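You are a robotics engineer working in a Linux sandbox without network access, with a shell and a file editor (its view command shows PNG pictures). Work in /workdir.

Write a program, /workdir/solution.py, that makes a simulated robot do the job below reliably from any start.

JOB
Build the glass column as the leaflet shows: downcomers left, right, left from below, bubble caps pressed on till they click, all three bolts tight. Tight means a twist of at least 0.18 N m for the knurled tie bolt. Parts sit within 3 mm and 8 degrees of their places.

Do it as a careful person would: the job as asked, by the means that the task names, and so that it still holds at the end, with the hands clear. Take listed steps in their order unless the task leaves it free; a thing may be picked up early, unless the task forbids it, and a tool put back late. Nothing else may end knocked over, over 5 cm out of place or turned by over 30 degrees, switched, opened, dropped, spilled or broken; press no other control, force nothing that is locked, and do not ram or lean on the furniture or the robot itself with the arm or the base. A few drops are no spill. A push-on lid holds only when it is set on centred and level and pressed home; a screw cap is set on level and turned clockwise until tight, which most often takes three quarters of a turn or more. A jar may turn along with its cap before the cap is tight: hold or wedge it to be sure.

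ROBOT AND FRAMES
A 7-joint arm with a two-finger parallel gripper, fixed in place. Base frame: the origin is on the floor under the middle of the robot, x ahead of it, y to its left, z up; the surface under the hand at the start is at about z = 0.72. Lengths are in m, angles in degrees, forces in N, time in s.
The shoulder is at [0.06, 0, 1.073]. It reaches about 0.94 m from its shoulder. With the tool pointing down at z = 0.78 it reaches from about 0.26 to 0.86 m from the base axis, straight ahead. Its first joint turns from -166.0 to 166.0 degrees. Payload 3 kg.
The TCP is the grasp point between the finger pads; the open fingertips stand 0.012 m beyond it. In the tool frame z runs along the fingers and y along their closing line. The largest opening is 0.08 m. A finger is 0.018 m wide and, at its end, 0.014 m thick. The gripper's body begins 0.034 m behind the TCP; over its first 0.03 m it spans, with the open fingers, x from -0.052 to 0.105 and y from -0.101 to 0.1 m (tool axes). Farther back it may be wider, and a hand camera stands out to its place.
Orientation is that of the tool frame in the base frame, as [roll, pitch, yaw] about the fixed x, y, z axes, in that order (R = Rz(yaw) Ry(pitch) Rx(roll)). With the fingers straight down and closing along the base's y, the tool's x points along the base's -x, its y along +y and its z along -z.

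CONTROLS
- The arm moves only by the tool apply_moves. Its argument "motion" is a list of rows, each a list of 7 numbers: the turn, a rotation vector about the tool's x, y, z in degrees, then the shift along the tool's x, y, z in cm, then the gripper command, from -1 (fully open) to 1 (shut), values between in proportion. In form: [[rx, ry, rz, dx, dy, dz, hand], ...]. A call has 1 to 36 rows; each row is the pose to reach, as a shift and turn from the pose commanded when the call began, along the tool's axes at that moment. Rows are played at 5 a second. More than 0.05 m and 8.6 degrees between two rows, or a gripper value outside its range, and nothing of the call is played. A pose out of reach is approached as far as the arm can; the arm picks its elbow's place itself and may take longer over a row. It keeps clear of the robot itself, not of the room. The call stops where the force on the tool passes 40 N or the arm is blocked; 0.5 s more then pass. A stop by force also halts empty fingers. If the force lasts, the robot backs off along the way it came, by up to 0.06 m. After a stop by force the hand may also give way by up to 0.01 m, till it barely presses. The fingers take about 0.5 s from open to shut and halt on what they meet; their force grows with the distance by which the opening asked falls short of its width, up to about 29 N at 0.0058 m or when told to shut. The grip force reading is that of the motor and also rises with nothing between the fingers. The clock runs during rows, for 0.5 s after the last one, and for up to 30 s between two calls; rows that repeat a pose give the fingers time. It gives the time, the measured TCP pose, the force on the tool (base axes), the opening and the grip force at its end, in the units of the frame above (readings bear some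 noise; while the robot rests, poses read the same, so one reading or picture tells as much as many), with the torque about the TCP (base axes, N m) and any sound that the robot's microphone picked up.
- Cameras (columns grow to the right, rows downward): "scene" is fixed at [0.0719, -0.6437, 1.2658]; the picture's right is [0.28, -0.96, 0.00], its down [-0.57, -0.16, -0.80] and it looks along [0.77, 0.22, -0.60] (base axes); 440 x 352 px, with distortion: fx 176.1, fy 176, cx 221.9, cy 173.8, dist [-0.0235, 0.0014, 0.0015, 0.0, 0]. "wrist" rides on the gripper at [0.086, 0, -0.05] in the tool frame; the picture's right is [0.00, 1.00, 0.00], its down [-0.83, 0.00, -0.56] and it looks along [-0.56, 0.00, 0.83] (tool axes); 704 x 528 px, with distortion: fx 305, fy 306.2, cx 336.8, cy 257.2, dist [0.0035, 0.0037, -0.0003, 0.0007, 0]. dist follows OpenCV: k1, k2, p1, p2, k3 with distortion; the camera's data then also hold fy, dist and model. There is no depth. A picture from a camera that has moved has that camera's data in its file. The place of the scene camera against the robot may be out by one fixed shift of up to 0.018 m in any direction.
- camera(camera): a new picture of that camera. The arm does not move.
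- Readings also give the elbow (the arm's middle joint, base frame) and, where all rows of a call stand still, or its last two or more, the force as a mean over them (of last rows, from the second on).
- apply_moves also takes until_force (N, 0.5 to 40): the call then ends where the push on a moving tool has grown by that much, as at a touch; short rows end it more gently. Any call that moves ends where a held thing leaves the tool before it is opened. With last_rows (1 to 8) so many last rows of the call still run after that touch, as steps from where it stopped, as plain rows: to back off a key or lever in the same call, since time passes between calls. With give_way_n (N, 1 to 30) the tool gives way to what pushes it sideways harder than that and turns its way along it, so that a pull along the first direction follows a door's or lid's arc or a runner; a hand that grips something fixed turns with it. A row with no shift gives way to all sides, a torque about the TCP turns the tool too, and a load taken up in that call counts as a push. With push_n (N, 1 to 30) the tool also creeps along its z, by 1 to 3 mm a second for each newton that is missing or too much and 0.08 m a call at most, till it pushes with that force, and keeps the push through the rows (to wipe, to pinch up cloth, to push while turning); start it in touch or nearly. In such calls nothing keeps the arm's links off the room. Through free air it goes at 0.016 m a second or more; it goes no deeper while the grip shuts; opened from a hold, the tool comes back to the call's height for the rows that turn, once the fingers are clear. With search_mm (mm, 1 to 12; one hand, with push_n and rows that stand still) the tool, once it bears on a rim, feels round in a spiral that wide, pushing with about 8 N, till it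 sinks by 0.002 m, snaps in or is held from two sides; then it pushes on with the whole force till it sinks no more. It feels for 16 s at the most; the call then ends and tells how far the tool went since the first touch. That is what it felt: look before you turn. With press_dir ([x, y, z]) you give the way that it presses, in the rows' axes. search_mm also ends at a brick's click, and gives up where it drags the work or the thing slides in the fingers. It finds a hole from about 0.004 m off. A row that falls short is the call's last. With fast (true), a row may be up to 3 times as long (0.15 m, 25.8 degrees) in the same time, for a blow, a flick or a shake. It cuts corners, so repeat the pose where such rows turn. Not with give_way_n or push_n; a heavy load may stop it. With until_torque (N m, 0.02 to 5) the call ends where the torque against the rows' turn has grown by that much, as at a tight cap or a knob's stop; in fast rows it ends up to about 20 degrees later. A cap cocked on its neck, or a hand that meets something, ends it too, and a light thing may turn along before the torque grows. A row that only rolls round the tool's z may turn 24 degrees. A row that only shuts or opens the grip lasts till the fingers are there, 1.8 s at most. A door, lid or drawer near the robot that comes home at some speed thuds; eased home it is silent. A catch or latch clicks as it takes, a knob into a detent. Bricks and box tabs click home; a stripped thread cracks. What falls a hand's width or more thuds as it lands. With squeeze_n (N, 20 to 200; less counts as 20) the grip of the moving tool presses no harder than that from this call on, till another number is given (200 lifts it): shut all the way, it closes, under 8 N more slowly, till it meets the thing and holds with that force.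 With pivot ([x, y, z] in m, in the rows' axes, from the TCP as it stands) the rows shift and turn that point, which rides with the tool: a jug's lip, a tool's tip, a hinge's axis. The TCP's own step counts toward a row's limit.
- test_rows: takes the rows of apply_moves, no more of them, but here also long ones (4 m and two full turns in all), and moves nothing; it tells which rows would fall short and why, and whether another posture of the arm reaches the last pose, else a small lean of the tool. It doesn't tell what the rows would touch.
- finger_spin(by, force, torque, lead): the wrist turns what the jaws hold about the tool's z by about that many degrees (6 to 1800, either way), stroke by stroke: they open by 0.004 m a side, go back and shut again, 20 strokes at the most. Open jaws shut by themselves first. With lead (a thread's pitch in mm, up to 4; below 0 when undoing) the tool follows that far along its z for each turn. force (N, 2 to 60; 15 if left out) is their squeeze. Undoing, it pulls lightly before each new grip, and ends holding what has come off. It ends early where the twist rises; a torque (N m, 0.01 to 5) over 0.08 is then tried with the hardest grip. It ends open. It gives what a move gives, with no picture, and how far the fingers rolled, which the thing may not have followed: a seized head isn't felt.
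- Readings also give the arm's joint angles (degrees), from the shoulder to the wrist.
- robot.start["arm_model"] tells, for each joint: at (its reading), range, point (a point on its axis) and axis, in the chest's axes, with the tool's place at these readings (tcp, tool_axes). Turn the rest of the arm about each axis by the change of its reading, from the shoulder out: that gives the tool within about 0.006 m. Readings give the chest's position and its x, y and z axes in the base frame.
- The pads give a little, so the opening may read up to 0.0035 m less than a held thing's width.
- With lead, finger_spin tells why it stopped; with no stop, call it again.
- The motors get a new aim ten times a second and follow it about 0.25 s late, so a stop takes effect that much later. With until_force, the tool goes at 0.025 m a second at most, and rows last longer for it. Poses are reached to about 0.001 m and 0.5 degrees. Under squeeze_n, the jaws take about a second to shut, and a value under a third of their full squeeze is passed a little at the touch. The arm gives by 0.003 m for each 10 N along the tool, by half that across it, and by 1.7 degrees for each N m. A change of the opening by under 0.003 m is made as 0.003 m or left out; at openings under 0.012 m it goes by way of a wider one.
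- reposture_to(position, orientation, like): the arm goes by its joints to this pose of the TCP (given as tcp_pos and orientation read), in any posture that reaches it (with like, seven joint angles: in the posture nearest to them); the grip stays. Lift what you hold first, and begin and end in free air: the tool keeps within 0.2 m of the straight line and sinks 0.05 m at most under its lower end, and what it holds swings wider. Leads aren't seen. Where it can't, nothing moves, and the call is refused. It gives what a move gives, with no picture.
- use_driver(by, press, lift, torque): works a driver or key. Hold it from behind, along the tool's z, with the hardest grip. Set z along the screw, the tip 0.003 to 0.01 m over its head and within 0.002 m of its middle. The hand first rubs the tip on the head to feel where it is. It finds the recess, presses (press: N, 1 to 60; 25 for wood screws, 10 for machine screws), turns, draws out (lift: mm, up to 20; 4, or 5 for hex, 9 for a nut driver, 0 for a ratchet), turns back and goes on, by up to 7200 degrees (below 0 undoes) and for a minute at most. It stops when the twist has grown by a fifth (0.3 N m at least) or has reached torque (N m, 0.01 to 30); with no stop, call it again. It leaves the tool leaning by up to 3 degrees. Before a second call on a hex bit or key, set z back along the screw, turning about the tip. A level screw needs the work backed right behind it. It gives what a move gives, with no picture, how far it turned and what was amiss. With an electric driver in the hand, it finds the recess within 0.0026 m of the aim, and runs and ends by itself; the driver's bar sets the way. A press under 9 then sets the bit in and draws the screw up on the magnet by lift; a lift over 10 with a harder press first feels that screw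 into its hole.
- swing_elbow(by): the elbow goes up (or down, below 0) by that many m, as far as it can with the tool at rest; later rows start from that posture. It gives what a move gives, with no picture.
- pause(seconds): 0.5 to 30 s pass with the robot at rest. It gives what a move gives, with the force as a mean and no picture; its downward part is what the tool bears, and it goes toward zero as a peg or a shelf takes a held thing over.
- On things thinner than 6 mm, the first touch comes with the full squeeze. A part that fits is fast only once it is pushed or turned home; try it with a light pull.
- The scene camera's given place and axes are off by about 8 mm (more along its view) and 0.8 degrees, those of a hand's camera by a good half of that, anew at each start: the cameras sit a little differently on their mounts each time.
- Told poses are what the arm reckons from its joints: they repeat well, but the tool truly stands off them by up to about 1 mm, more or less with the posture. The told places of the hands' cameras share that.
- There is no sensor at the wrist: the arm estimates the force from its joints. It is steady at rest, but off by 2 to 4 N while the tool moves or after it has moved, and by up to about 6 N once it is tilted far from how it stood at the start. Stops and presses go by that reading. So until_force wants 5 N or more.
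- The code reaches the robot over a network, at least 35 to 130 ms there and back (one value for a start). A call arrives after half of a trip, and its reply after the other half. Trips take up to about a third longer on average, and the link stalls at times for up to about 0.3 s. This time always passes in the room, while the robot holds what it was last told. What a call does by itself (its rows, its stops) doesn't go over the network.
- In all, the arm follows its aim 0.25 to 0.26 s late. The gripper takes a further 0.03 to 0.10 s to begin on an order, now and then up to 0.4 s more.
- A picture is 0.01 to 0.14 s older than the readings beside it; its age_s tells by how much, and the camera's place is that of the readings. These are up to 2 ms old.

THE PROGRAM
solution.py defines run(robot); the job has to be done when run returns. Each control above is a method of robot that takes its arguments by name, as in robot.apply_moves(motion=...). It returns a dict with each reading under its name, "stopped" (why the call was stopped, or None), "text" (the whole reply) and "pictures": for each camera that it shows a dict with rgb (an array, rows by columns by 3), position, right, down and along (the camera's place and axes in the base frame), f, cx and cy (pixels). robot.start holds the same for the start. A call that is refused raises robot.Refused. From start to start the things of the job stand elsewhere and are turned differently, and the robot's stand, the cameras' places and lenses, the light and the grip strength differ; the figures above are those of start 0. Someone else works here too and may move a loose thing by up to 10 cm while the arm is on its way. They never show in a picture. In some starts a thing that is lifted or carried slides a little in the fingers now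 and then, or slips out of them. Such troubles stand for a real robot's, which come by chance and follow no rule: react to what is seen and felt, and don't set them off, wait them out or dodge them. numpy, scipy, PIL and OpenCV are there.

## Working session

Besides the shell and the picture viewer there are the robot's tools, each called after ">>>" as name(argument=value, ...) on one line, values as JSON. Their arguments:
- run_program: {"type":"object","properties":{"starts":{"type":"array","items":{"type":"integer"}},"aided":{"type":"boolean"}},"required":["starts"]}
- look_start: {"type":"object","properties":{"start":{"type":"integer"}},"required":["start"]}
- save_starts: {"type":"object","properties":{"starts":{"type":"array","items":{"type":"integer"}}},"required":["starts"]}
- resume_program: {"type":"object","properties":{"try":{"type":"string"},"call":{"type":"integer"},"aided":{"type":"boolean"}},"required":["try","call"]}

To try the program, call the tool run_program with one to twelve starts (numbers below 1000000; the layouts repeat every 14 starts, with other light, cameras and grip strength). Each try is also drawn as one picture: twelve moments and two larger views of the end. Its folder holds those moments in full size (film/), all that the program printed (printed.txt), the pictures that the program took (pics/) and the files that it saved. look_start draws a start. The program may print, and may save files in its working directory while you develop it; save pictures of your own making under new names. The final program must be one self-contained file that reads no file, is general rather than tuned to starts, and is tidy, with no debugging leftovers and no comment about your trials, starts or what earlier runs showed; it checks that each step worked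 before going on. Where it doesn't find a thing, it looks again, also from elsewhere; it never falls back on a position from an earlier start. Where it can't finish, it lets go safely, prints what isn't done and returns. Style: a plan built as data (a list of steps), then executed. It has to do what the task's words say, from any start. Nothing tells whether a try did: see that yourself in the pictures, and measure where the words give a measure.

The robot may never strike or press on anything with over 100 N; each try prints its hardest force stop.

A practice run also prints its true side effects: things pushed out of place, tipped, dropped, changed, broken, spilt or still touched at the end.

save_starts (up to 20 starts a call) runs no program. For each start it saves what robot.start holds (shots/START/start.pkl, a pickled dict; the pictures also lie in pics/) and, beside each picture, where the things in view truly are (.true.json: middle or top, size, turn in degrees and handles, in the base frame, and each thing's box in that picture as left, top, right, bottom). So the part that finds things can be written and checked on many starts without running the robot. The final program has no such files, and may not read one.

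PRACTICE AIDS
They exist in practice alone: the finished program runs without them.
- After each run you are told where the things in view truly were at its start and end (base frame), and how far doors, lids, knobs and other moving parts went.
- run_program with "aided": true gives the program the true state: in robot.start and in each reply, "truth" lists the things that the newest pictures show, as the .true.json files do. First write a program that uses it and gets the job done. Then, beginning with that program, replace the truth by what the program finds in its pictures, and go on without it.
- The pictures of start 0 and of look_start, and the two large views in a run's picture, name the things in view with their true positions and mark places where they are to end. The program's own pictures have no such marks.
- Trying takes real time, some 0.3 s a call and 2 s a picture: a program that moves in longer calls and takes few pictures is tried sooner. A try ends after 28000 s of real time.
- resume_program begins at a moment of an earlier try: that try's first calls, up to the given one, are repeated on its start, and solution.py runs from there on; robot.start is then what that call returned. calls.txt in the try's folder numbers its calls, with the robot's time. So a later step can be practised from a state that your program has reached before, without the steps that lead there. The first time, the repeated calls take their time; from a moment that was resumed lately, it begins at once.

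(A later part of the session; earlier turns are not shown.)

>>> run_program(starts=[212,213,214,215,216,217,218,219,220,221,223,224])

```text
start 212: the program ran to its end; ended at 1155 s after 738 calls; force stops 0; side effects: none; picture: runs/044_start212/film.png
truly, at the start (base frame, m): sight glass middle [0.904, -0.207, 0.749], turned -37.0 degrees; bubble plate middle [0.742, -0.347, 0.75], turned 45.0 degrees; brass downcomer middle [0.392, -0.449, 0.75], turned -135.0 degrees; sight glass middle [0.825, -0.284, 0.749], turned -114.0 degrees; bubble plate middle [0.679, -0.283, 0.75], turned -135.0 degrees; brass downcomer middle [0.353, -0.488, 0.75], turned -135.0 degrees; sight glass middle [0.785, -0.092, 0.749], turned -75.0 degrees; bubble plate middle [0.615, -0.219, 0.75], turned 45.0 degrees; sight glass middle [0.739, -0.202, 0.749], turned -135.0 degrees; three-lobed head flange middle [0.292, -0.624, 0.757], turned -135.0 degrees; dial thermometer middle [0.676, -0.159, 0.751], turned -51.0 degrees; bubble cap middle [0.435, -0.492, 0.741], turned -135.0 degrees; bubble cap middle [0.396, -0.53, 0.741], turned -135.0 degrees; bubble cap middle [0.357, -0.569, 0.741], turned -135.0 degrees; knurled tie bolt middle [0.509, -0.58, 0.821], turned -135.0 degrees; knurled tie bolt middle [0.449, -0.64, 0.821], turned -135.0 degrees
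truly, at the end (base frame, m): sight glass middle [0.529, -0.374, 0.806], turned -69.0 degrees; bubble plate middle [0.529, -0.375, 0.792], turned 44.0 degrees; sight glass middle [0.53, -0.375, 0.843], turned -121.0 degrees; sight glass middle [0.529, -0.375, 0.769], turned -150.0 degrees; three-lobed head flange middle [0.538, -0.384, 0.91], turned -135.0 degrees; dial thermometer middle [0.529, -0.374, 0.927], turned -132.0 degrees; knurled tie bolt middle [0.566, -0.412, 0.828], turned -165.0 degrees; knurled tie bolt middle [0.543, -0.324, 0.828], turned -71.0 degrees; knurled tie bolt middle [0.479, -0.388, 0.828], turned -134.0 degrees; column foot middle [0.533, -0.378, 0.744], turned -135.0 degrees; column kit board middle [0.551, -0.396, 0.748], turned -135.0 degrees
find the foot
find the parts
fit glass 1
fit plate 1
fit downcomer 1
fit cap 1
fit glass 2
fit plate 2
fit downcomer 2
fit cap 2
fit glass 3
fit plate 3
fit downcomer 3
fit cap 3
fit glass 4
fit flange
fit bolt 1
fit bolt 2
fit bolt 3
screw bolt 1 in
screw bolt 2 in
screw bolt 3 in
tighten the bolts
fit the thermometer
the column is built

start 213: the program ran to its end; ended at 1214 s after 770 calls; force stops 0; side effects: none; picture: runs/044_start213/film.png
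truly, at the start (base frame, m): sight glass middle [0.79, 0.495, 0.749], turned 127.0 degrees; bubble plate middle [0.77, 0.28, 0.75], turned 90.0 degrees; brass downcomer middle [0.595, -0.04, 0.75], turned -90.0 degrees; sight glass middle [0.765, 0.38, 0.749], turned -90.0 degrees; bubble plate middle [0.68, 0.28, 0.75], turned -90.0 degrees; brass downcomer middle [0.599, -0.081, 0.75], turned 13.0 degrees; sight glass middle [0.674, 0.518, 0.749], turned 71.0 degrees; bubble plate middle [0.59, 0.28, 0.75], turned 90.0 degrees; brass downcomer middle [0.595, -0.15, 0.75], turned -90.0 degrees; sight glass middle [0.624, 0.407, 0.749], turned 131.0 degrees; three-lobed head flange middle [0.648, -0.235, 0.757], turned -90.0 degrees; dial thermometer middle [0.709, -0.115, 0.751], turned -138.0 degrees; bubble cap middle [0.629, -0.033, 0.741], turned 24.0 degrees; bubble cap middle [0.655, -0.095, 0.741], turned -90.0 degrees; bubble cap middle [0.655, -0.15, 0.741], turned -90.0 degrees; knurled tie bolt middle [0.77, -0.05, 0.821], turned -90.0 degrees
truly, at the end (base frame, m): sight glass middle [0.639, 0.111, 0.88], turned 9.0 degrees; bubble plate middle [0.64, 0.11, 0.866], turned 89.0 degrees; sight glass middle [0.639, 0.109, 0.769], turned -110.0 degrees; bubble plate middle [0.64, 0.11, 0.792], turned 89.0 degrees; sight glass middle [0.64, 0.11, 0.843], turned 100.0 degrees; bubble plate middle [0.64, 0.11, 0.829], turned -90.0 degrees; sight glass middle [0.64, 0.11, 0.806], turned 100.0 degrees; three-lobed head flange middle [0.652, 0.11, 0.91], turned -91.0 degrees; dial thermometer middle [0.64, 0.11, 0.927], turned -87.0 degrees; knurled tie bolt middle [0.691, 0.109, 0.828], turned -116.0 degrees; knurled tie bolt middle [0.614, 0.155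, 0.828], turned -50.0 degrees; knurled tie bolt middle [0.613, 0.065, 0.828], turned -63.0 degrees; column foot middle [0.644, 0.11, 0.744], turned -90.0 degrees; column kit board middle [0.67, 0.11, 0.748], turned -90.0 degrees; column leaflet middle [0.945, 0.39, 0.853], turned -90.0 degrees
find the foot
find the parts
fit glass 1
fit plate 1
fit downcomer 1
fit cap 1
fit glass 2
fit plate 2
fit downcomer 2
fit cap 2
fit glass 3
fit plate 3
  stopped in row 4: the held thing left the tool
fit plate 3
fit downcomer 3
fit cap 3
fit glass 4
fit flange
fit bolt 1
fit bolt 2
fit bolt 3
  stopped in row 3: the held thing left the tool
screw bolt 1 in
screw bolt 2 in
screw bolt 3 in
tighten the bolts
fit the thermometer
the column is built

start 214: the program ran to its end; ended at 1144 s after 729 calls; force stops 0; side effects: none; picture: runs/044_start214/film.png
truly, at the start (base frame, m): sight glass middle [0.742, 0.518, 0.749], turned -44.0 degrees; bubble plate middle [0.77, 0.28, 0.75], turned 90.0 degrees; brass downcomer middle [0.613, 0.0, 0.748], turned 178.0 degrees; sight glass middle [0.765, 0.38, 0.749], turned -90.0 degrees; bubble plate middle [0.68, 0.28, 0.75], turned -90.0 degrees; brass downcomer middle [0.595, -0.095, 0.75], turned -90.0 degrees; sight glass middle [0.639, 0.478, 0.749], turned 125.0 degrees; bubble plate middle [0.59, 0.28, 0.75], turned 90.0 degrees; brass downcomer middle [0.595, -0.15, 0.75], turned -90.0 degrees; sight glass middle [0.685, 0.384, 0.749], turned 83.0 degrees; three-lobed head flange middle [0.648, -0.235, 0.757], turned -90.0 degrees; dial thermometer middle [0.53, 0.029, 0.751], turned 16.0 degrees; bubble cap middle [0.707, -0.011, 0.741], turned -80.0 degrees; bubble cap middle [0.655,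 -0.095, 0.741], turned -90.0 degrees; bubble cap middle [0.655, -0.15, 0.741], turned -90.0 degrees; knurled tie bolt middle [0.77, -0.05, 0.821], turned -90.0 degrees
truly, at the end (base frame, m): sight glass middle [0.641, 0.111, 0.88], turned -165.0 degrees; bubble plate middle [0.641, 0.111, 0.866], turned 90.0 degrees; sight glass middle [0.641, 0.111, 0.806], turned -75.0 degrees; bubble plate middle [0.641, 0.111, 0.792], turned 90.0 degrees; sight glass middle [0.641, 0.111, 0.843], turned 79.0 degrees; bubble plate middle [0.641, 0.111, 0.829], turned -90.0 degrees; sight glass middle [0.64, 0.11, 0.769], turned 53.0 degrees; three-lobed head flange middle [0.653, 0.111, 0.91], turned -90.0 degrees; dial thermometer middle [0.64, 0.111, 0.927], turned -86.0 degrees; knurled tie bolt middle [0.692, 0.11, 0.828], turned -135.0 degrees; knurled tie bolt middle [0.614, 0.155, 0.828], turned -51.0 degrees; knurled tie bolt middle [0.614, 0.065, 0.828], turned -97.0 degrees; column foot middle [0.645, 0.11, 0.744], turned -90.0 degrees; column kit board middle [0.67, 0.11, 0.748], turned -90.0 degrees
find the foot
find the parts
fit glass 1
fit plate 1
fit downcomer 1
fit cap 1
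fit glass 2
fit plate 2
fit downcomer 2
fit cap 2
fit glass 3
fit plate 3
fit downcomer 3
fit cap 3
fit glass 4
fit flange
fit bolt 1
fit bolt 2
fit bolt 3
screw bolt 1 in
screw bolt 2 in
screw bolt 3 in
tighten the bolts
fit the thermometer
the column is built

start 215: the program ran to its end; ended at 1095 s after 714 calls; force stops 0; side effects: none; picture: runs/044_start215/film.png
truly, at the start (base frame, m): sight glass middle [0.796, 0.472, 0.749], turned 0.0 degrees; bubble plate middle [0.77, 0.28, 0.75], turned 90.0 degrees; brass downcomer middle [0.595, -0.04, 0.75], turned -90.0 degrees; sight glass middle [0.765, 0.38, 0.749], turned -90.0 degrees; bubble plate middle [0.68, 0.28, 0.75], turned -90.0 degrees; brass downcomer middle [0.595, -0.095, 0.75], turned -90.0 degrees; sight glass middle [0.682, 0.485, 0.749], turned -55.0 degrees; bubble plate middle [0.59, 0.28, 0.75], turned 90.0 degrees; brass downcomer middle [0.595, -0.15, 0.75], turned -90.0 degrees; sight glass middle [0.611, 0.365, 0.749], turned 73.0 degrees; three-lobed head flange middle [0.648, -0.235, 0.757], turned -90.0 degrees; dial thermometer middle [0.804, 0.059, 0.751], turned -66.0 degrees; bubble cap middle [0.716, -0.008, 0.741], turned 49.0 degrees; bubble cap middle [0.627, -0.092, 0.741], turned -77.0 degrees; bubble cap middle [0.655, -0.15, 0.741], turned -90.0 degrees; knurled tie bolt middle [0.77, -0.05, 0.821], turned -90.0 degrees
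truly, at the end (base frame, m): sight glass middle [0.641, 0.11, 0.88], turned -121.0 degrees; bubble plate middle [0.64, 0.11, 0.866], turned 90.0 degrees; sight glass middle [0.64, 0.11, 0.806], turned -74.0 degrees; bubble plate middle [0.64, 0.11, 0.792], turned 90.0 degrees; sight glass middle [0.64, 0.11, 0.843], turned -147.0 degrees; bubble plate middle [0.64, 0.11, 0.829], turned -90.0 degrees; sight glass middle [0.64, 0.11, 0.769], turned 58.0 degrees; three-lobed head flange middle [0.653, 0.111, 0.91], turned -90.0 degrees; dial thermometer middle [0.64, 0.111, 0.927], turned -87.0 degrees; knurled tie bolt middle [0.692, 0.11, 0.828], turned -133.0 degrees; knurled tie bolt middle [0.614, 0.155, 0.828], turned -60.0 degrees; knurled tie bolt middle [0.614, 0.065, 0.828], turned -90.0 degrees; column foot middle [0.645, 0.11, 0.744], turned -90.0 degrees; column kit board middle [0.67, 0.11, 0.748], turned -90.0 degrees
find the foot
find the parts
fit glass 1
fit plate 1
fit downcomer 1
fit cap 1
fit glass 2
fit plate 2
fit downcomer 2
fit cap 2
fit glass 3
fit plate 3
fit downcomer 3
fit cap 3
fit glass 4
fit flange
fit bolt 1
fit bolt 2
fit bolt 3
screw bolt 1 in
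screw bolt 2 in
screw bolt 3 in
tighten the bolts
fit the thermometer
the column is built

start 216: the program ran to its end; ended at 1082 s after 712 calls; force stops 0; side effects: none; picture: runs/044_start216/film.png
truly, at the start (base frame, m): sight glass middle [0.806, -0.276, 0.749], turned -135.0 degrees; bubble plate middle [0.672, -0.417, 0.75], turned 45.0 degrees; sight glass middle [0.748, -0.359, 0.749], turned -137.0 degrees; bubble plate middle [0.608, -0.354, 0.75], turned -135.0 degrees; sight glass middle [0.733, -0.172, 0.749], turned 176.0 degrees; bubble plate middle [0.544, -0.29, 0.75], turned 45.0 degrees; sight glass middle [0.642, -0.256, 0.749], turned 108.0 degrees; three-lobed head flange middle [0.221, -0.695, 0.757], turned -135.0 degrees; dial thermometer middle [0.504, -0.609, 0.751], turned 27.0 degrees; bubble cap middle [0.424, -0.585, 0.741], turned 85.0 degrees; bubble cap middle [0.325, -0.601, 0.741], turned -135.0 degrees; bubble cap middle [0.282, -0.622, 0.741], turned -78.0 degrees; knurled tie bolt middle [0.438, -0.651, 0.821], turned -135.0 degrees; knurled tie bolt middle [0.378, -0.711, 0.821], turned -135.0 degrees; knurled tie bolt middle [0.318, -0.771, 0.821], turned -135.0 degrees
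truly, at the end (base frame, m): sight glass middle [0.461, -0.445, 0.843], turned -92.0 degrees; sight glass middle [0.46, -0.446, 0.806], turned 178.0 degrees; bubble plate middle [0.46, -0.446, 0.792], turned 44.0 degrees; bubble plate middle [0.46, -0.446, 0.829], turned -136.0 degrees; sight glass middle [0.46, -0.446, 0.769], turned 93.0 degrees; three-lobed head flange middle [0.469, -0.454, 0.91], turned -135.0 degrees; dial thermometer middle [0.46, -0.446, 0.927], turned -132.0 degrees; knurled tie bolt middle [0.496, -0.482, 0.828], turned 172.0 degrees; knurled tie bolt middle [0.473, -0.395, 0.828], turned -71.0 degrees; knurled tie bolt middle [0.409, -0.459, 0.828], turned -108.0 degrees; column foot middle [0.463, -0.449, 0.744], turned -135.0 degrees; column kit board middle [0.481, -0.467, 0.748], turned -135.0 degrees
find the foot
find the parts
fit glass 1
fit plate 1
fit downcomer 1
fit cap 1
fit glass 2
fit plate 2
fit downcomer 2
fit cap 2
fit glass 3
fit plate 3
fit downcomer 3
fit cap 3
fit glass 4
fit flange
fit bolt 1
fit bolt 2
fit bolt 3
screw bolt 1 in
screw bolt 2 in
screw bolt 3 in
tighten the bolts
fit the thermometer
the column is built

start 217: the program ran to its end; ended at 1072 s after 692 calls; force stops 0; side effects: none; picture: runs/044_start217/film.png
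truly, at the start (base frame, m): sight glass middle [0.753, 0.518, 0.749], turned 17.0 degrees; bubble plate middle [0.77, 0.28, 0.75], turned 90.0 degrees; brass downcomer middle [0.595, -0.04, 0.75], turned -90.0 degrees; sight glass middle [0.776, 0.373, 0.749], turned 28.0 degrees; bubble plate middle [0.68, 0.28, 0.75], turned -90.0 degrees; brass downcomer middle [0.595, -0.095, 0.75], turned -90.0 degrees; sight glass middle [0.631, 0.49, 0.749], turned -16.0 degrees; bubble plate middle [0.59, 0.28, 0.75], turned 90.0 degrees; brass downcomer middle [0.595, -0.15, 0.75], turned -90.0 degrees; sight glass middle [0.674, 0.386, 0.749], turned -36.0 degrees; three-lobed head flange middle [0.648, -0.235, 0.757], turned -90.0 degrees; dial thermometer middle [0.802, 0.113, 0.752], turned -3.0 degrees; bubble cap middle [0.626, -0.055, 0.741], turned -92.0 degrees; bubble cap middle [0.655, -0.095, 0.741], turned -90.0 degrees; bubble cap middle [0.655, -0.15, 0.741], turned -90.0 degrees; knurled tie bolt middle [0.77, -0.05, 0.821], turned -90.0 degrees
truly, at the end (base frame, m): sight glass middle [0.64, 0.11, 0.88], turned -104.0 degrees; sight glass middle [0.641, 0.11, 0.806], turned 57.0 degrees; bubble plate middle [0.641, 0.109, 0.792], turned 88.0 degrees; sight glass middle [0.641, 0.11, 0.843], turned -90.0 degrees; bubble plate middle [0.641, 0.109, 0.829], turned -90.0 degrees; sight glass middle [0.64, 0.11, 0.769], turned -52.0 degrees; three-lobed head flange middle [0.653, 0.11, 0.91], turned -90.0 degrees; dial thermometer middle [0.64, 0.11, 0.927], turned -87.0 degrees; knurled tie bolt middle [0.692, 0.11, 0.828], turned -144.0 degrees; knurled tie bolt middle [0.614, 0.155, 0.828], turned -57.0 degrees; knurled tie bolt middle [0.614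, 0.065, 0.828], turned -81.0 degrees; column foot middle [0.645, 0.11, 0.744], turned -90.0 degrees; column kit board middle [0.67, 0.11, 0.748], turned -90.0 degrees
find the foot
find the parts
fit glass 1
fit plate 1
fit downcomer 1
fit cap 1
fit glass 2
fit plate 2
fit downcomer 2
fit cap 2
fit glass 3
fit plate 3
fit downcomer 3
fit cap 3
fit glass 4
fit flange
fit bolt 1
fit bolt 2
fit bolt 3
screw bolt 1 in
screw bolt 2 in
screw bolt 3 in
tighten the bolts
fit the thermometer
the column is built

start 218: the program ran to its end; ended at 1335 s after 830 calls; force stops 0; side effects: none; picture: runs/044_start218/film.png
truly, at the start (base frame, m): sight glass middle [0.806, -0.276, 0.749], turned -135.0 degrees; bubble plate middle [0.672, -0.417, 0.75], turned 45.0 degrees; sight glass middle [0.739, -0.343, 0.749], turned -135.0 degrees; bubble plate middle [0.608, -0.354, 0.75], turned -135.0 degrees; sight glass middle [0.73, -0.182, 0.749], turned 35.0 degrees; bubble plate middle [0.544, -0.29, 0.75], turned 45.0 degrees; sight glass middle [0.637, -0.248, 0.749], turned 7.0 degrees; three-lobed head flange middle [0.221, -0.695, 0.757], turned -135.0 degrees; dial thermometer middle [0.573, -0.512, 0.751], turned 47.0 degrees; bubble cap middle [0.372, -0.547, 0.741], turned -47.0 degrees; bubble cap middle [0.325, -0.601, 0.741], turned -135.0 degrees; bubble cap middle [0.279, -0.614, 0.741], turned 69.0 degrees; knurled tie bolt middle [0.438, -0.651, 0.821], turned -135.0 degrees; knurled tie bolt middle [0.378, -0.711, 0.821], turned -135.0 degrees; knurled tie bolt middle [0.318, -0.771, 0.821], turned -135.0 degrees
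truly, at the end (base frame, m): sight glass middle [0.459, -0.445, 0.843], turned -165.0 degrees; sight glass middle [0.46, -0.446, 0.806], turned -165.0 degrees; bubble plate middle [0.46, -0.446, 0.792], turned 45.0 degrees; bubble plate middle [0.459, -0.446, 0.829], turned -135.0 degrees; sight glass middle [0.459, -0.446, 0.769], turned -8.0 degrees; three-lobed head flange middle [0.468, -0.455, 0.91], turned -135.0 degrees; dial thermometer middle [0.459, -0.446, 0.927], turned -132.0 degrees; knurled tie bolt middle [0.496, -0.482, 0.828], turned -131.0 degrees; knurled tie bolt middle [0.473, -0.395, 0.828], turned -79.0 degrees; knurled tie bolt middle [0.409, -0.459, 0.828], turned -103.0 degrees; column foot middle [0.463, -0.449, 0.744], turned -135.0 degrees; column kit board middle [0.481, -0.467, 0.748], turned -135.0 degrees
find the foot
  out of reach, approached as far as the arm can
find the foot
find the parts
fit glass 1
fit plate 1
fit downcomer 1
fit cap 1
fit glass 2
fit plate 2
  stopped in row 3: the held thing left the tool
fit plate 2
fit downcomer 2
fit cap 2
fit glass 3
fit plate 3
  stopped in row 4: the held thing left the tool
fit plate 3
fit downcomer 3
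fit cap 3
fit glass 4
fit flange
  stopped in row 4: the held thing left the tool
fit flange
fit bolt 1
fit bolt 2
fit bolt 3
screw bolt 1 in
screw bolt 2 in
screw bolt 3 in
tighten the bolts
fit the thermometer
the column is built

start 219: the program ran to its end; ended at 1214 s after 780 calls; force stops 0; side effects: none; picture: runs/044_start219/film.png
truly, at the start (base frame, m): sight glass middle [0.872, -0.262, 0.746], turned 35.0 degrees; bubble plate middle [0.672, -0.417, 0.75], turned 45.0 degrees; brass downcomer middle [0.364, -0.501, 0.748], turned 170.0 degrees; sight glass middle [0.739, -0.343, 0.749], turned -135.0 degrees; bubble plate middle [0.608, -0.354, 0.75], turned -135.0 degrees; brass downcomer middle [0.283, -0.559, 0.75], turned -135.0 degrees; sight glass middle [0.752, -0.161, 0.749], turned -76.0 degrees; bubble plate middle [0.544, -0.29, 0.75], turned 45.0 degrees; brass downcomer middle [0.244, -0.598, 0.75], turned -135.0 degrees; sight glass middle [0.668, -0.272, 0.749], turned -135.0 degrees; three-lobed head flange middle [0.221, -0.695, 0.757], turned -135.0 degrees; dial thermometer middle [0.576, -0.576, 0.751], turned 156.0 degrees; bubble cap middle [0.364, -0.562, 0.741], turned -135.0 degrees; bubble cap middle [0.325, -0.601, 0.741], turned -135.0 degrees; bubble cap middle [0.286, -0.64, 0.741], turned -135.0 degrees; knurled tie bolt middle [0.438, -0.651, 0.821], turned -135.0 degrees
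truly, at the end (base frame, m): three-lobed head flange middle [0.469, -0.455, 0.91], turned -135.0 degrees; dial thermometer middle [0.46, -0.445, 0.927], turned -132.0 degrees; knurled tie bolt middle [0.496, -0.483, 0.828], turned -168.0 degrees; knurled tie bolt middle [0.473, -0.396, 0.828], turned -82.0 degrees; knurled tie bolt middle [0.409, -0.459, 0.828], turned -113.0 degrees; column foot middle [0.463, -0.449, 0.744], turned -135.0 degrees; column kit board middle [0.481, -0.467, 0.748], turned -135.0 degrees
find the foot
find the parts
fit glass 1
fit plate 1
fit downcomer 1
fit cap 1
fit glass 2
fit plate 2
  the plate does not go into its place
fit plate 2
fit downcomer 2
fit cap 2
fit glass 3
fit plate 3
fit downcomer 3
fit cap 3
fit glass 4
fit flange
fit bolt 1
fit bolt 2
fit bolt 3
screw bolt 1 in
screw bolt 2 in
screw bolt 3 in
tighten the bolts
fit the thermometer
the column is built

start 220: the program ran to its end; ended at 1212 s after 762 calls; force stops 0; side effects: none; picture: runs/044_start220/film.png
truly, at the start (base frame, m): sight glass middle [0.789, 0.501, 0.749], turned -177.0 degrees; bubble plate middle [0.77, 0.28, 0.75], turned 90.0 degrees; brass downcomer middle [0.595, -0.04, 0.75], turned -90.0 degrees; sight glass middle [0.765, 0.38, 0.749], turned -90.0 degrees; bubble plate middle [0.68, 0.28, 0.75], turned -90.0 degrees; brass downcomer middle [0.595, -0.095, 0.75], turned -90.0 degrees; sight glass middle [0.619, 0.471, 0.749], turned -109.0 degrees; bubble plate middle [0.59, 0.28, 0.75], turned 90.0 degrees; brass downcomer middle [0.595, -0.15, 0.75], turned -90.0 degrees; sight glass middle [0.647, 0.361, 0.749], turned -105.0 degrees; three-lobed head flange middle [0.648, -0.235, 0.757],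 turned -90.0 degrees; dial thermometer middle [0.806, 0.164, 0.751], turned -47.0 degrees; bubble cap middle [0.747, -0.007, 0.741], turned -103.0 degrees; bubble cap middle [0.655, -0.095, 0.741], turned -90.0 degrees; bubble cap middle [0.655, -0.15, 0.741], turned -90.0 degrees; knurled tie bolt middle [0.77, -0.05, 0.821], turned -90.0 degrees
truly, at the end (base frame, m): sight glass middle [0.639, 0.11, 0.806], turned -14.0 degrees; sight glass middle [0.639, 0.111, 0.843], turned -139.0 degrees; bubble plate middle [0.639, 0.11, 0.829], turned -90.0 degrees; sight glass middle [0.639, 0.11, 0.769], turned -121.0 degrees; three-lobed head flange middle [0.652, 0.11, 0.91], turned -91.0 degrees; dial thermometer middle [0.64, 0.11, 0.927], turned -88.0 degrees; knurled tie bolt middle [0.691, 0.109, 0.828], turned -136.0 degrees; knurled tie bolt middle [0.613, 0.155, 0.828], turned -46.0 degrees; knurled tie bolt middle [0.613, 0.065, 0.828], turned -81.0 degrees; column foot middle [0.644, 0.11, 0.744], turned -90.0 degrees; column kit board middle [0.67, 0.11, 0.748], turned -90.0 degrees
find the foot
find the parts
fit glass 1
fit plate 1
fit downcomer 1
fit cap 1
fit glass 2
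  the glass is no longer where it was
fit glass 2
fit plate 2
fit downcomer 2
fit cap 2
fit glass 3
fit plate 3
fit downcomer 3
fit cap 3
fit glass 4
fit flange
fit bolt 1
fit bolt 2
fit bolt 3
screw bolt 1 in
screw bolt 2 in
screw bolt 3 in
tighten the bolts
fit the thermometer
the column is built

start 221: the program ran to its end; ended at 1225 s after 788 calls; force stops 0; side effects: none; picture: runs/044_start221/film.png
truly, at the start (base frame, m): sight glass middle [0.782, 0.511, 0.749], turned -42.0 degrees; bubble plate middle [0.77, 0.28, 0.75], turned 90.0 degrees; brass downcomer middle [0.595, -0.04, 0.75], turned -90.0 degrees; sight glass middle [0.796, 0.367, 0.749], turned -172.0 degrees; bubble plate middle [0.68, 0.28, 0.75], turned -90.0 degrees; brass downcomer middle [0.595, -0.095, 0.75], turned -90.0 degrees; sight glass middle [0.658, 0.526, 0.749], turned 176.0 degrees; bubble plate middle [0.59, 0.28, 0.75], turned 90.0 degrees; brass downcomer middle [0.595, -0.15, 0.75], turned -90.0 degrees; sight glass middle [0.684, 0.364, 0.749], turned 11.0 degrees; three-lobed head flange middle [0.648, -0.235, 0.757], turned -90.0 degrees; dial thermometer middle [0.5, -0.062, 0.736], turned 95.0 degrees; bubble cap middle [0.637, -0.015, 0.741], turned -13.0 degrees; bubble cap middle [0.655, -0.095, 0.741], turned -90.0 degrees; bubble cap middle [0.655, -0.15, 0.741], turned -90.0 degrees; knurled tie bolt middle [0.77, -0.05, 0.821], turned -90.0 degrees
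truly, at the end (base frame, m): sight glass middle [0.64, 0.11, 0.88], turned -149.0 degrees; sight glass middle [0.64, 0.11, 0.806], turned -128.0 degrees; bubble plate middle [0.639, 0.11, 0.792], turned 89.0 degrees; sight glass middle [0.64, 0.11, 0.843], turned -154.0 degrees; sight glass middle [0.64, 0.11, 0.769], turned -5.0 degrees; three-lobed head flange middle [0.653, 0.11, 0.91], turned -90.0 degrees; dial thermometer middle [0.64, 0.11, 0.927], turned -88.0 degrees; knurled tie bolt middle [0.691, 0.109, 0.828], turned -136.0 degrees; knurled tie bolt middle [0.614, 0.155, 0.828], turned -52.0 degrees; knurled tie bolt middle [0.613, 0.065, 0.828], turned -73.0 degrees; column foot middle [0.644, 0.11, 0.744], turned -90.0 degrees; column kit board middle [0.67, 0.11, 0.748], turned -90.0 degrees
find the foot
find the parts
fit glass 1
fit plate 1
fit downcomer 1
fit cap 1
fit glass 2
fit plate 2
fit downcomer 2
fit cap 2
fit glass 3
fit plate 3
fit downcomer 3
fit cap 3
fit glass 4
fit flange
fit bolt 1
fit bolt 2
fit bolt 3
screw bolt 1 in
screw bolt 2 in
screw bolt 3 in
tighten the bolts
fit the thermometer
  the thermometer does not sit as it should
fit the thermometer
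the column is built

start 223: the program ran to its end; ended at 1203 s after 732 calls; force stops 0; side effects: none; picture: runs/044_start223/film.png
truly, at the start (base frame, m): sight glass middle [0.912, -0.17, 0.749], turned -135.0 degrees; bubble plate middle [0.778, -0.311, 0.75], turned 45.0 degrees; brass downcomer middle [0.428, -0.414, 0.75], turned -135.0 degrees; sight glass middle [0.845, -0.237, 0.749], turned -135.0 degrees; bubble plate middle [0.714, -0.247, 0.75], turned -135.0 degrees; brass downcomer middle [0.389, -0.453, 0.75], turned -135.0 degrees; sight glass middle [0.821, -0.052, 0.749], turned -100.0 degrees; bubble plate middle [0.651, -0.184, 0.75], turned 45.0 degrees; brass downcomer middle [0.35, -0.491, 0.75], turned -135.0 degrees; sight glass middle [0.758, -0.144, 0.749], turned 100.0 degrees; three-lobed head flange middle [0.327, -0.589, 0.757], turned -135.0 degrees; dial thermometer middle [0.6, -0.511, 0.751], turned 44.0 degrees; bubble cap middle [0.471, -0.44, 0.741], turned 33.0 degrees; bubble cap middle [0.431, -0.495, 0.741], turned -135.0 degrees; bubble cap middle [0.392, -0.534, 0.741], turned -135.0 degrees; knurled tie bolt middle [0.545, -0.544, 0.821], turned -135.0 degrees
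truly, at the end (base frame, m): sight glass middle [0.564, -0.34, 0.88], turned 105.0 degrees; sight glass middle [0.565, -0.34, 0.806], turned -105.0 degrees; sight glass middle [0.565, -0.34, 0.843], turned -146.0 degrees; sight glass middle [0.565, -0.34, 0.769], turned 85.0 degrees; three-lobed head flange middle [0.574, -0.349, 0.91], turned -135.0 degrees; dial thermometer middle [0.565, -0.339, 0.927], turned -132.0 degrees; knurled tie bolt middle [0.602, -0.376, 0.828], turned -170.0 degrees; knurled tie bolt middle [0.579, -0.289, 0.828], turned -93.0 degrees; knurled tie bolt middle [0.515, -0.353, 0.828], turned -125.0 degrees; column foot middle [0.569, -0.343, 0.744], turned -135.0 degrees; column kit board middle [0.587, -0.361, 0.748], turned -135.0 degrees
find the foot
find the parts
fit glass 1
fit plate 1
fit downcomer 1
fit cap 1
fit glass 2
fit plate 2
fit downcomer 2
fit cap 2
fit glass 3
fit plate 3
fit downcomer 3
fit cap 3
fit glass 4
fit flange
fit bolt 1
fit bolt 2
fit bolt 3
screw bolt 1 in
screw bolt 2 in
screw bolt 3 in
tighten the bolts
fit the thermometer
the column is built

start 224: the program ran to its end; ended at 1218 s after 760 calls; force stops 0; side effects: none; picture: runs/044_start224/film.png
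truly, at the start (base frame, m): sight glass middle [0.933, -0.145, 0.749], turned -14.0 degrees; bubble plate middle [0.778, -0.311, 0.75], turned 45.0 degrees; brass downcomer middle [0.444, -0.414, 0.748], turned -86.0 degrees; sight glass middle [0.845, -0.237, 0.749], turned -135.0 degrees; bubble plate middle [0.714, -0.248, 0.75], turned -135.0 degrees; brass downcomer middle [0.389, -0.453, 0.75], turned -135.0 degrees; sight glass middle [0.841, -0.054, 0.749], turned -159.0 degrees; bubble plate middle [0.65, -0.184, 0.75], turned 45.0 degrees; brass downcomer middle [0.35, -0.492, 0.75], turned -135.0 degrees; sight glass middle [0.765, -0.115, 0.749], turned -105.0 degrees; three-lobed head flange middle [0.327, -0.589, 0.757], turned -135.0 degrees; dial thermometer middle [0.348, -0.358, 0.736], turned 160.0 degrees; bubble cap middle [0.51, -0.47, 0.741], turned -129.0 degrees; bubble cap middle [0.431, -0.495, 0.741], turned -135.0 degrees; bubble cap middle [0.413, -0.611, 0.741], turned 65.0 degrees; knurled tie bolt middle [0.544, -0.545, 0.821], turned -135.0 degrees
truly, at the end (base frame, m): sight glass middle [0.565, -0.34, 0.769], turned -150.0 degrees; sight glass middle [0.565, -0.342, 0.843], turned 141.0 degrees; sight glass middle [0.565, -0.341, 0.806], turned -135.0 degrees; three-lobed head flange middle [0.575, -0.349, 0.91], turned -135.0 degrees; dial thermometer middle [0.566, -0.34, 0.927], turned -132.0 degrees; knurled tie bolt middle [0.602, -0.377, 0.828], turned -178.0 degrees; knurled tie bolt middle [0.579, -0.29, 0.828], turned -101.0 degrees; knurled tie bolt middle [0.515, -0.353, 0.828], turned -123.0 degrees; column foot middle [0.569, -0.343, 0.744], turned -135.0 degrees; column kit board middle [0.587, -0.361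, 0.748], turned -135.0 degrees; column leaflet middle [0.952, -0.382, 0.853], turned -136.0 degrees
find the foot
find the parts
fit glass 1
fit plate 1
fit downcomer 1
fit cap 1
fit glass 2
fit plate 2
fit downcomer 2
fit cap 2
fit glass 3
fit plate 3
fit downcomer 3
fit cap 3
fit glass 4
fit flange
fit bolt 1
fit bolt 2
fit bolt 3
screw bolt 1 in
screw bolt 2 in
screw bolt 3 in
tighten the bolts
fit the thermometer
  the thermometer does not sit as it should
fit the thermometer
the column is built
```

```bash
cd /workdir; cmp solution.py /tmp/solution_044.py && echo same; wc -l solution.py; ls runs | tail -15; ls runs/044_start219 | head; grep -n "open(\|truth\|pickle\|# dev" solution.py | head
```

```text
same
1451 solution.py
041_start150
042_start142
043_start135
044_start212
044_start213
044_start214
044_start215
044_start216
044_start217
044_start218
044_start219
044_start220
044_start221
044_start223
044_start224
calls.txt
film
film.png
pics
printed.txt
solution.py
```

View /workdir/runs/044_start219/film.png

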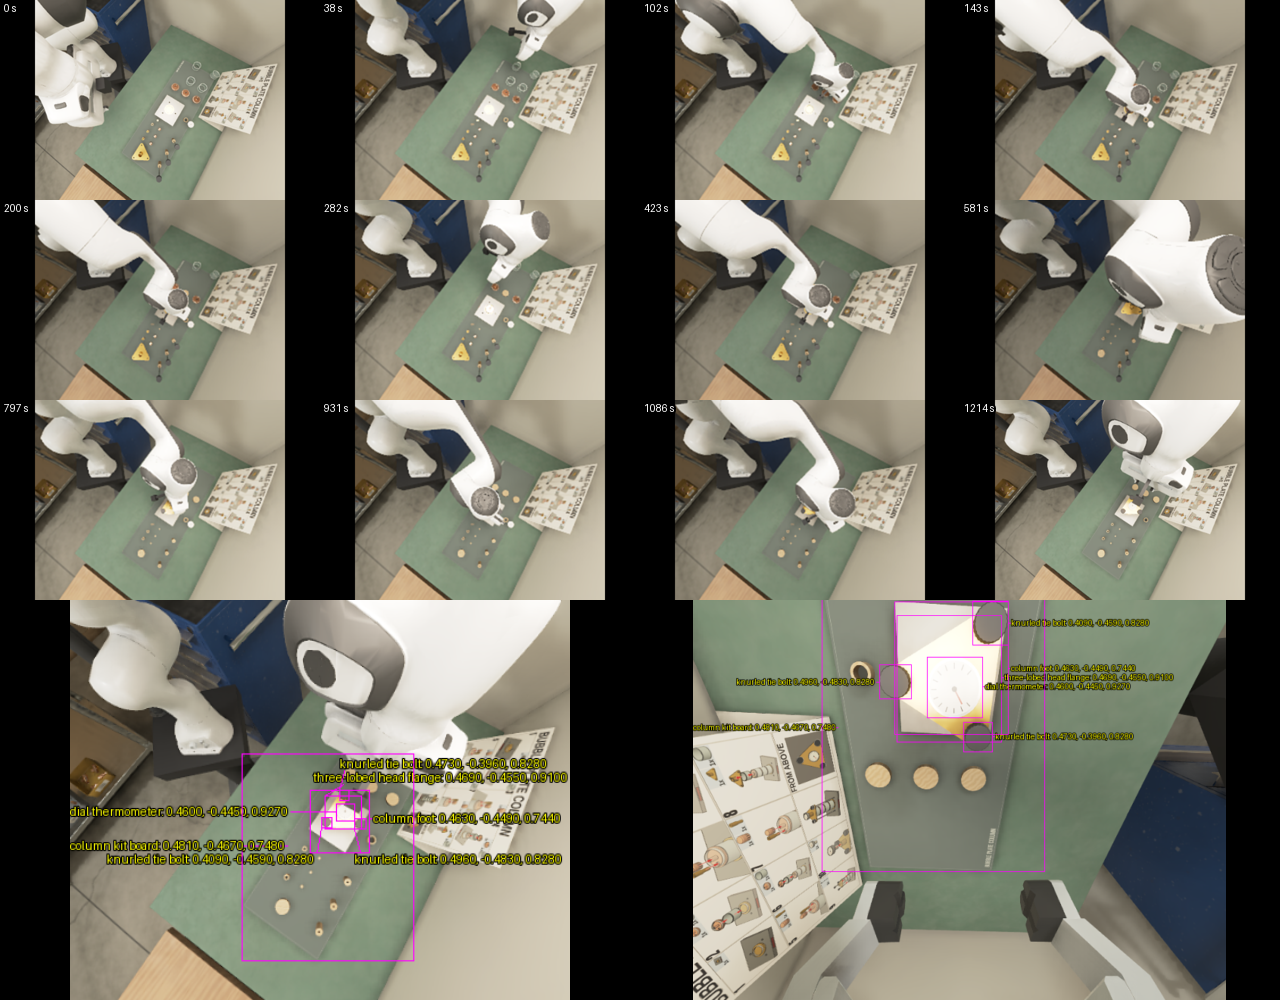

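```bash
cd /workdir; cat runs/044_start219/printed.txt; sed -n 1,140p solution.py
```

```text
find the foot
find the parts
fit glass 1
fit plate 1
fit downcomer 1
fit cap 1
fit glass 2
fit plate 2
  the plate does not go into its place
fit plate 2
fit downcomer 2
fit cap 2
fit glass 3
fit plate 3
fit downcomer 3
fit cap 3
fit glass 4
fit flange
fit bolt 1
fit bolt 2
fit bolt 3
screw bolt 1 in
screw bolt 2 in
screw bolt 3 in
tighten the bolts
fit the thermometer
the column is built
"""Builds the bubble plate column with a fixed arm, a two-finger hand and its wrist camera."""
from collections import Counter
from dataclasses import dataclass, field, replace
from functools import cached_property
from itertools import chain, product, takewhile

import cv2
import numpy as np
from scipy.spatial import cKDTree
from scipy.spatial.transform import Rotation

UP = np.array([0.0, 0.0, 1.0])
MM = 0.001


class Trouble(Exception):
    """A step did not work."""


def rot(vector):
    return Rotation.from_rotvec(vector, degrees=True).as_matrix()


def rotvec(matrix):
    return Rotation.from_matrix(matrix).as_rotvec(degrees=True)


def yawed(angle):
    return rot(UP * angle)


def toward(angle):
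    return np.array([np.cos(np.radians(angle)), np.sin(np.radians(angle)), 0.0])


def bearing(vector):
    return float(np.degrees(np.arctan2(vector[1], vector[0])))


def wrap(angle, period=360.0):
    return (angle + period / 2) % period - period / 2


def norm(vector):
    return np.linalg.norm(vector, axis=-1)


def unit(vector):
    return vector / np.maximum(norm(vector), 1e-12)[..., None]


def level(point, z=0.0):
    return np.array([point[0], point[1], z])


def angle_between(a, b):
    return float(np.degrees(np.arccos(np.clip(unit(a) @ unit(b), -1, 1))))


def turn_onto(a, b):
    """The smallest rotation that takes one direction to another."""
    return rot(unit(np.cross(a, b)) * angle_between(a, b))


def circle(radius, count):
    angles = np.linspace(0, 2 * np.pi, count, endpoint=False)
    return radius * np.stack([np.cos(angles), np.sin(angles), 0 * angles], -1)


class Placed:
    """Anything with an origin (at) and axes."""

    def point(self, x=0.0, y=0.0, z=0.0):
        return self.at + self.axes @ [x, y, z]

    def local(self, points):
        return (points - self.at) @ self.axes

    def spun(self, angle):
        return replace(self, axes=self.axes @ yawed(angle))

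    def shifted(self, shift):
        return replace(self, at=self.at + shift)

    def raised(self, height):
        return self.shifted(UP * height)

    def turned(self, turn, pivot):
        return replace(self, at=pivot + turn @ (self.at - pivot), axes=turn @ self.axes)

    def seen_from(self, frame):
        return replace(self, at=frame.local(self.at), axes=frame.axes.T @ self.axes)

    def carried_by(self, frame):
        return replace(self, at=frame.point(*self.at), axes=frame.axes @ self.axes)


@dataclass(eq=False)
class Pose(Placed):
    """The TCP and the tool's axes."""
    at: np.ndarray
    axes: np.ndarray


# ---------------------------------------------------------------- the kit

ANY, DARK, LIGHT, WARM, COOL = range(5)  # how the inside of an edge differs from its outside


@dataclass(eq=False)
class Shape:
    """A piece of the kit in mm, z up from its lowest point as it stands."""
    name: str
    drums: list                                 # solid: (inner radius, outer radius, from z, to z)
    rings: list = field(default_factory=list)   # round edges: (radius, z, cue[, x, y])
    sides: list = field(default_factory=list)   # flanks of cylinders: (radius, from z, to z, cue)
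    lines: list = field(default_factory=list)   # straight edges, anticlockwise: (from, to, cue)
    face: tuple = ()                            # what catches the eye: (inner radius, outer radius, z, cue)
    flank: tuple = ()                           # the same when it has fallen, if that is another feature
    grip: tuple = ()                            # where it is held: (width, z, the most that the hand may lean)
    period: float = 0.0                         # the turn after which it looks the same; 0 if round
    upright: float = 1.5                        # the tilt below which pictures can't tell it from upright
    tilts: tuple = (18,)                        # how it may lie, flat on the ground first, or lean
    clear: bool = False                         # its own body hides none of its edges
    evident: float = 0.45                       # the share of its edges that it has to show from afar

    @property
    def height(self):
        return max(drum[3] for drum in self.drums) * MM

    @property
    def radius(self):
        return max(drum[1] for drum in self.drums) * MM

    @cached_property
    def extent(self):
        """How far it reaches from its axis."""
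        return norm(self.skin[:, :2]).max()

    @cached_property
```

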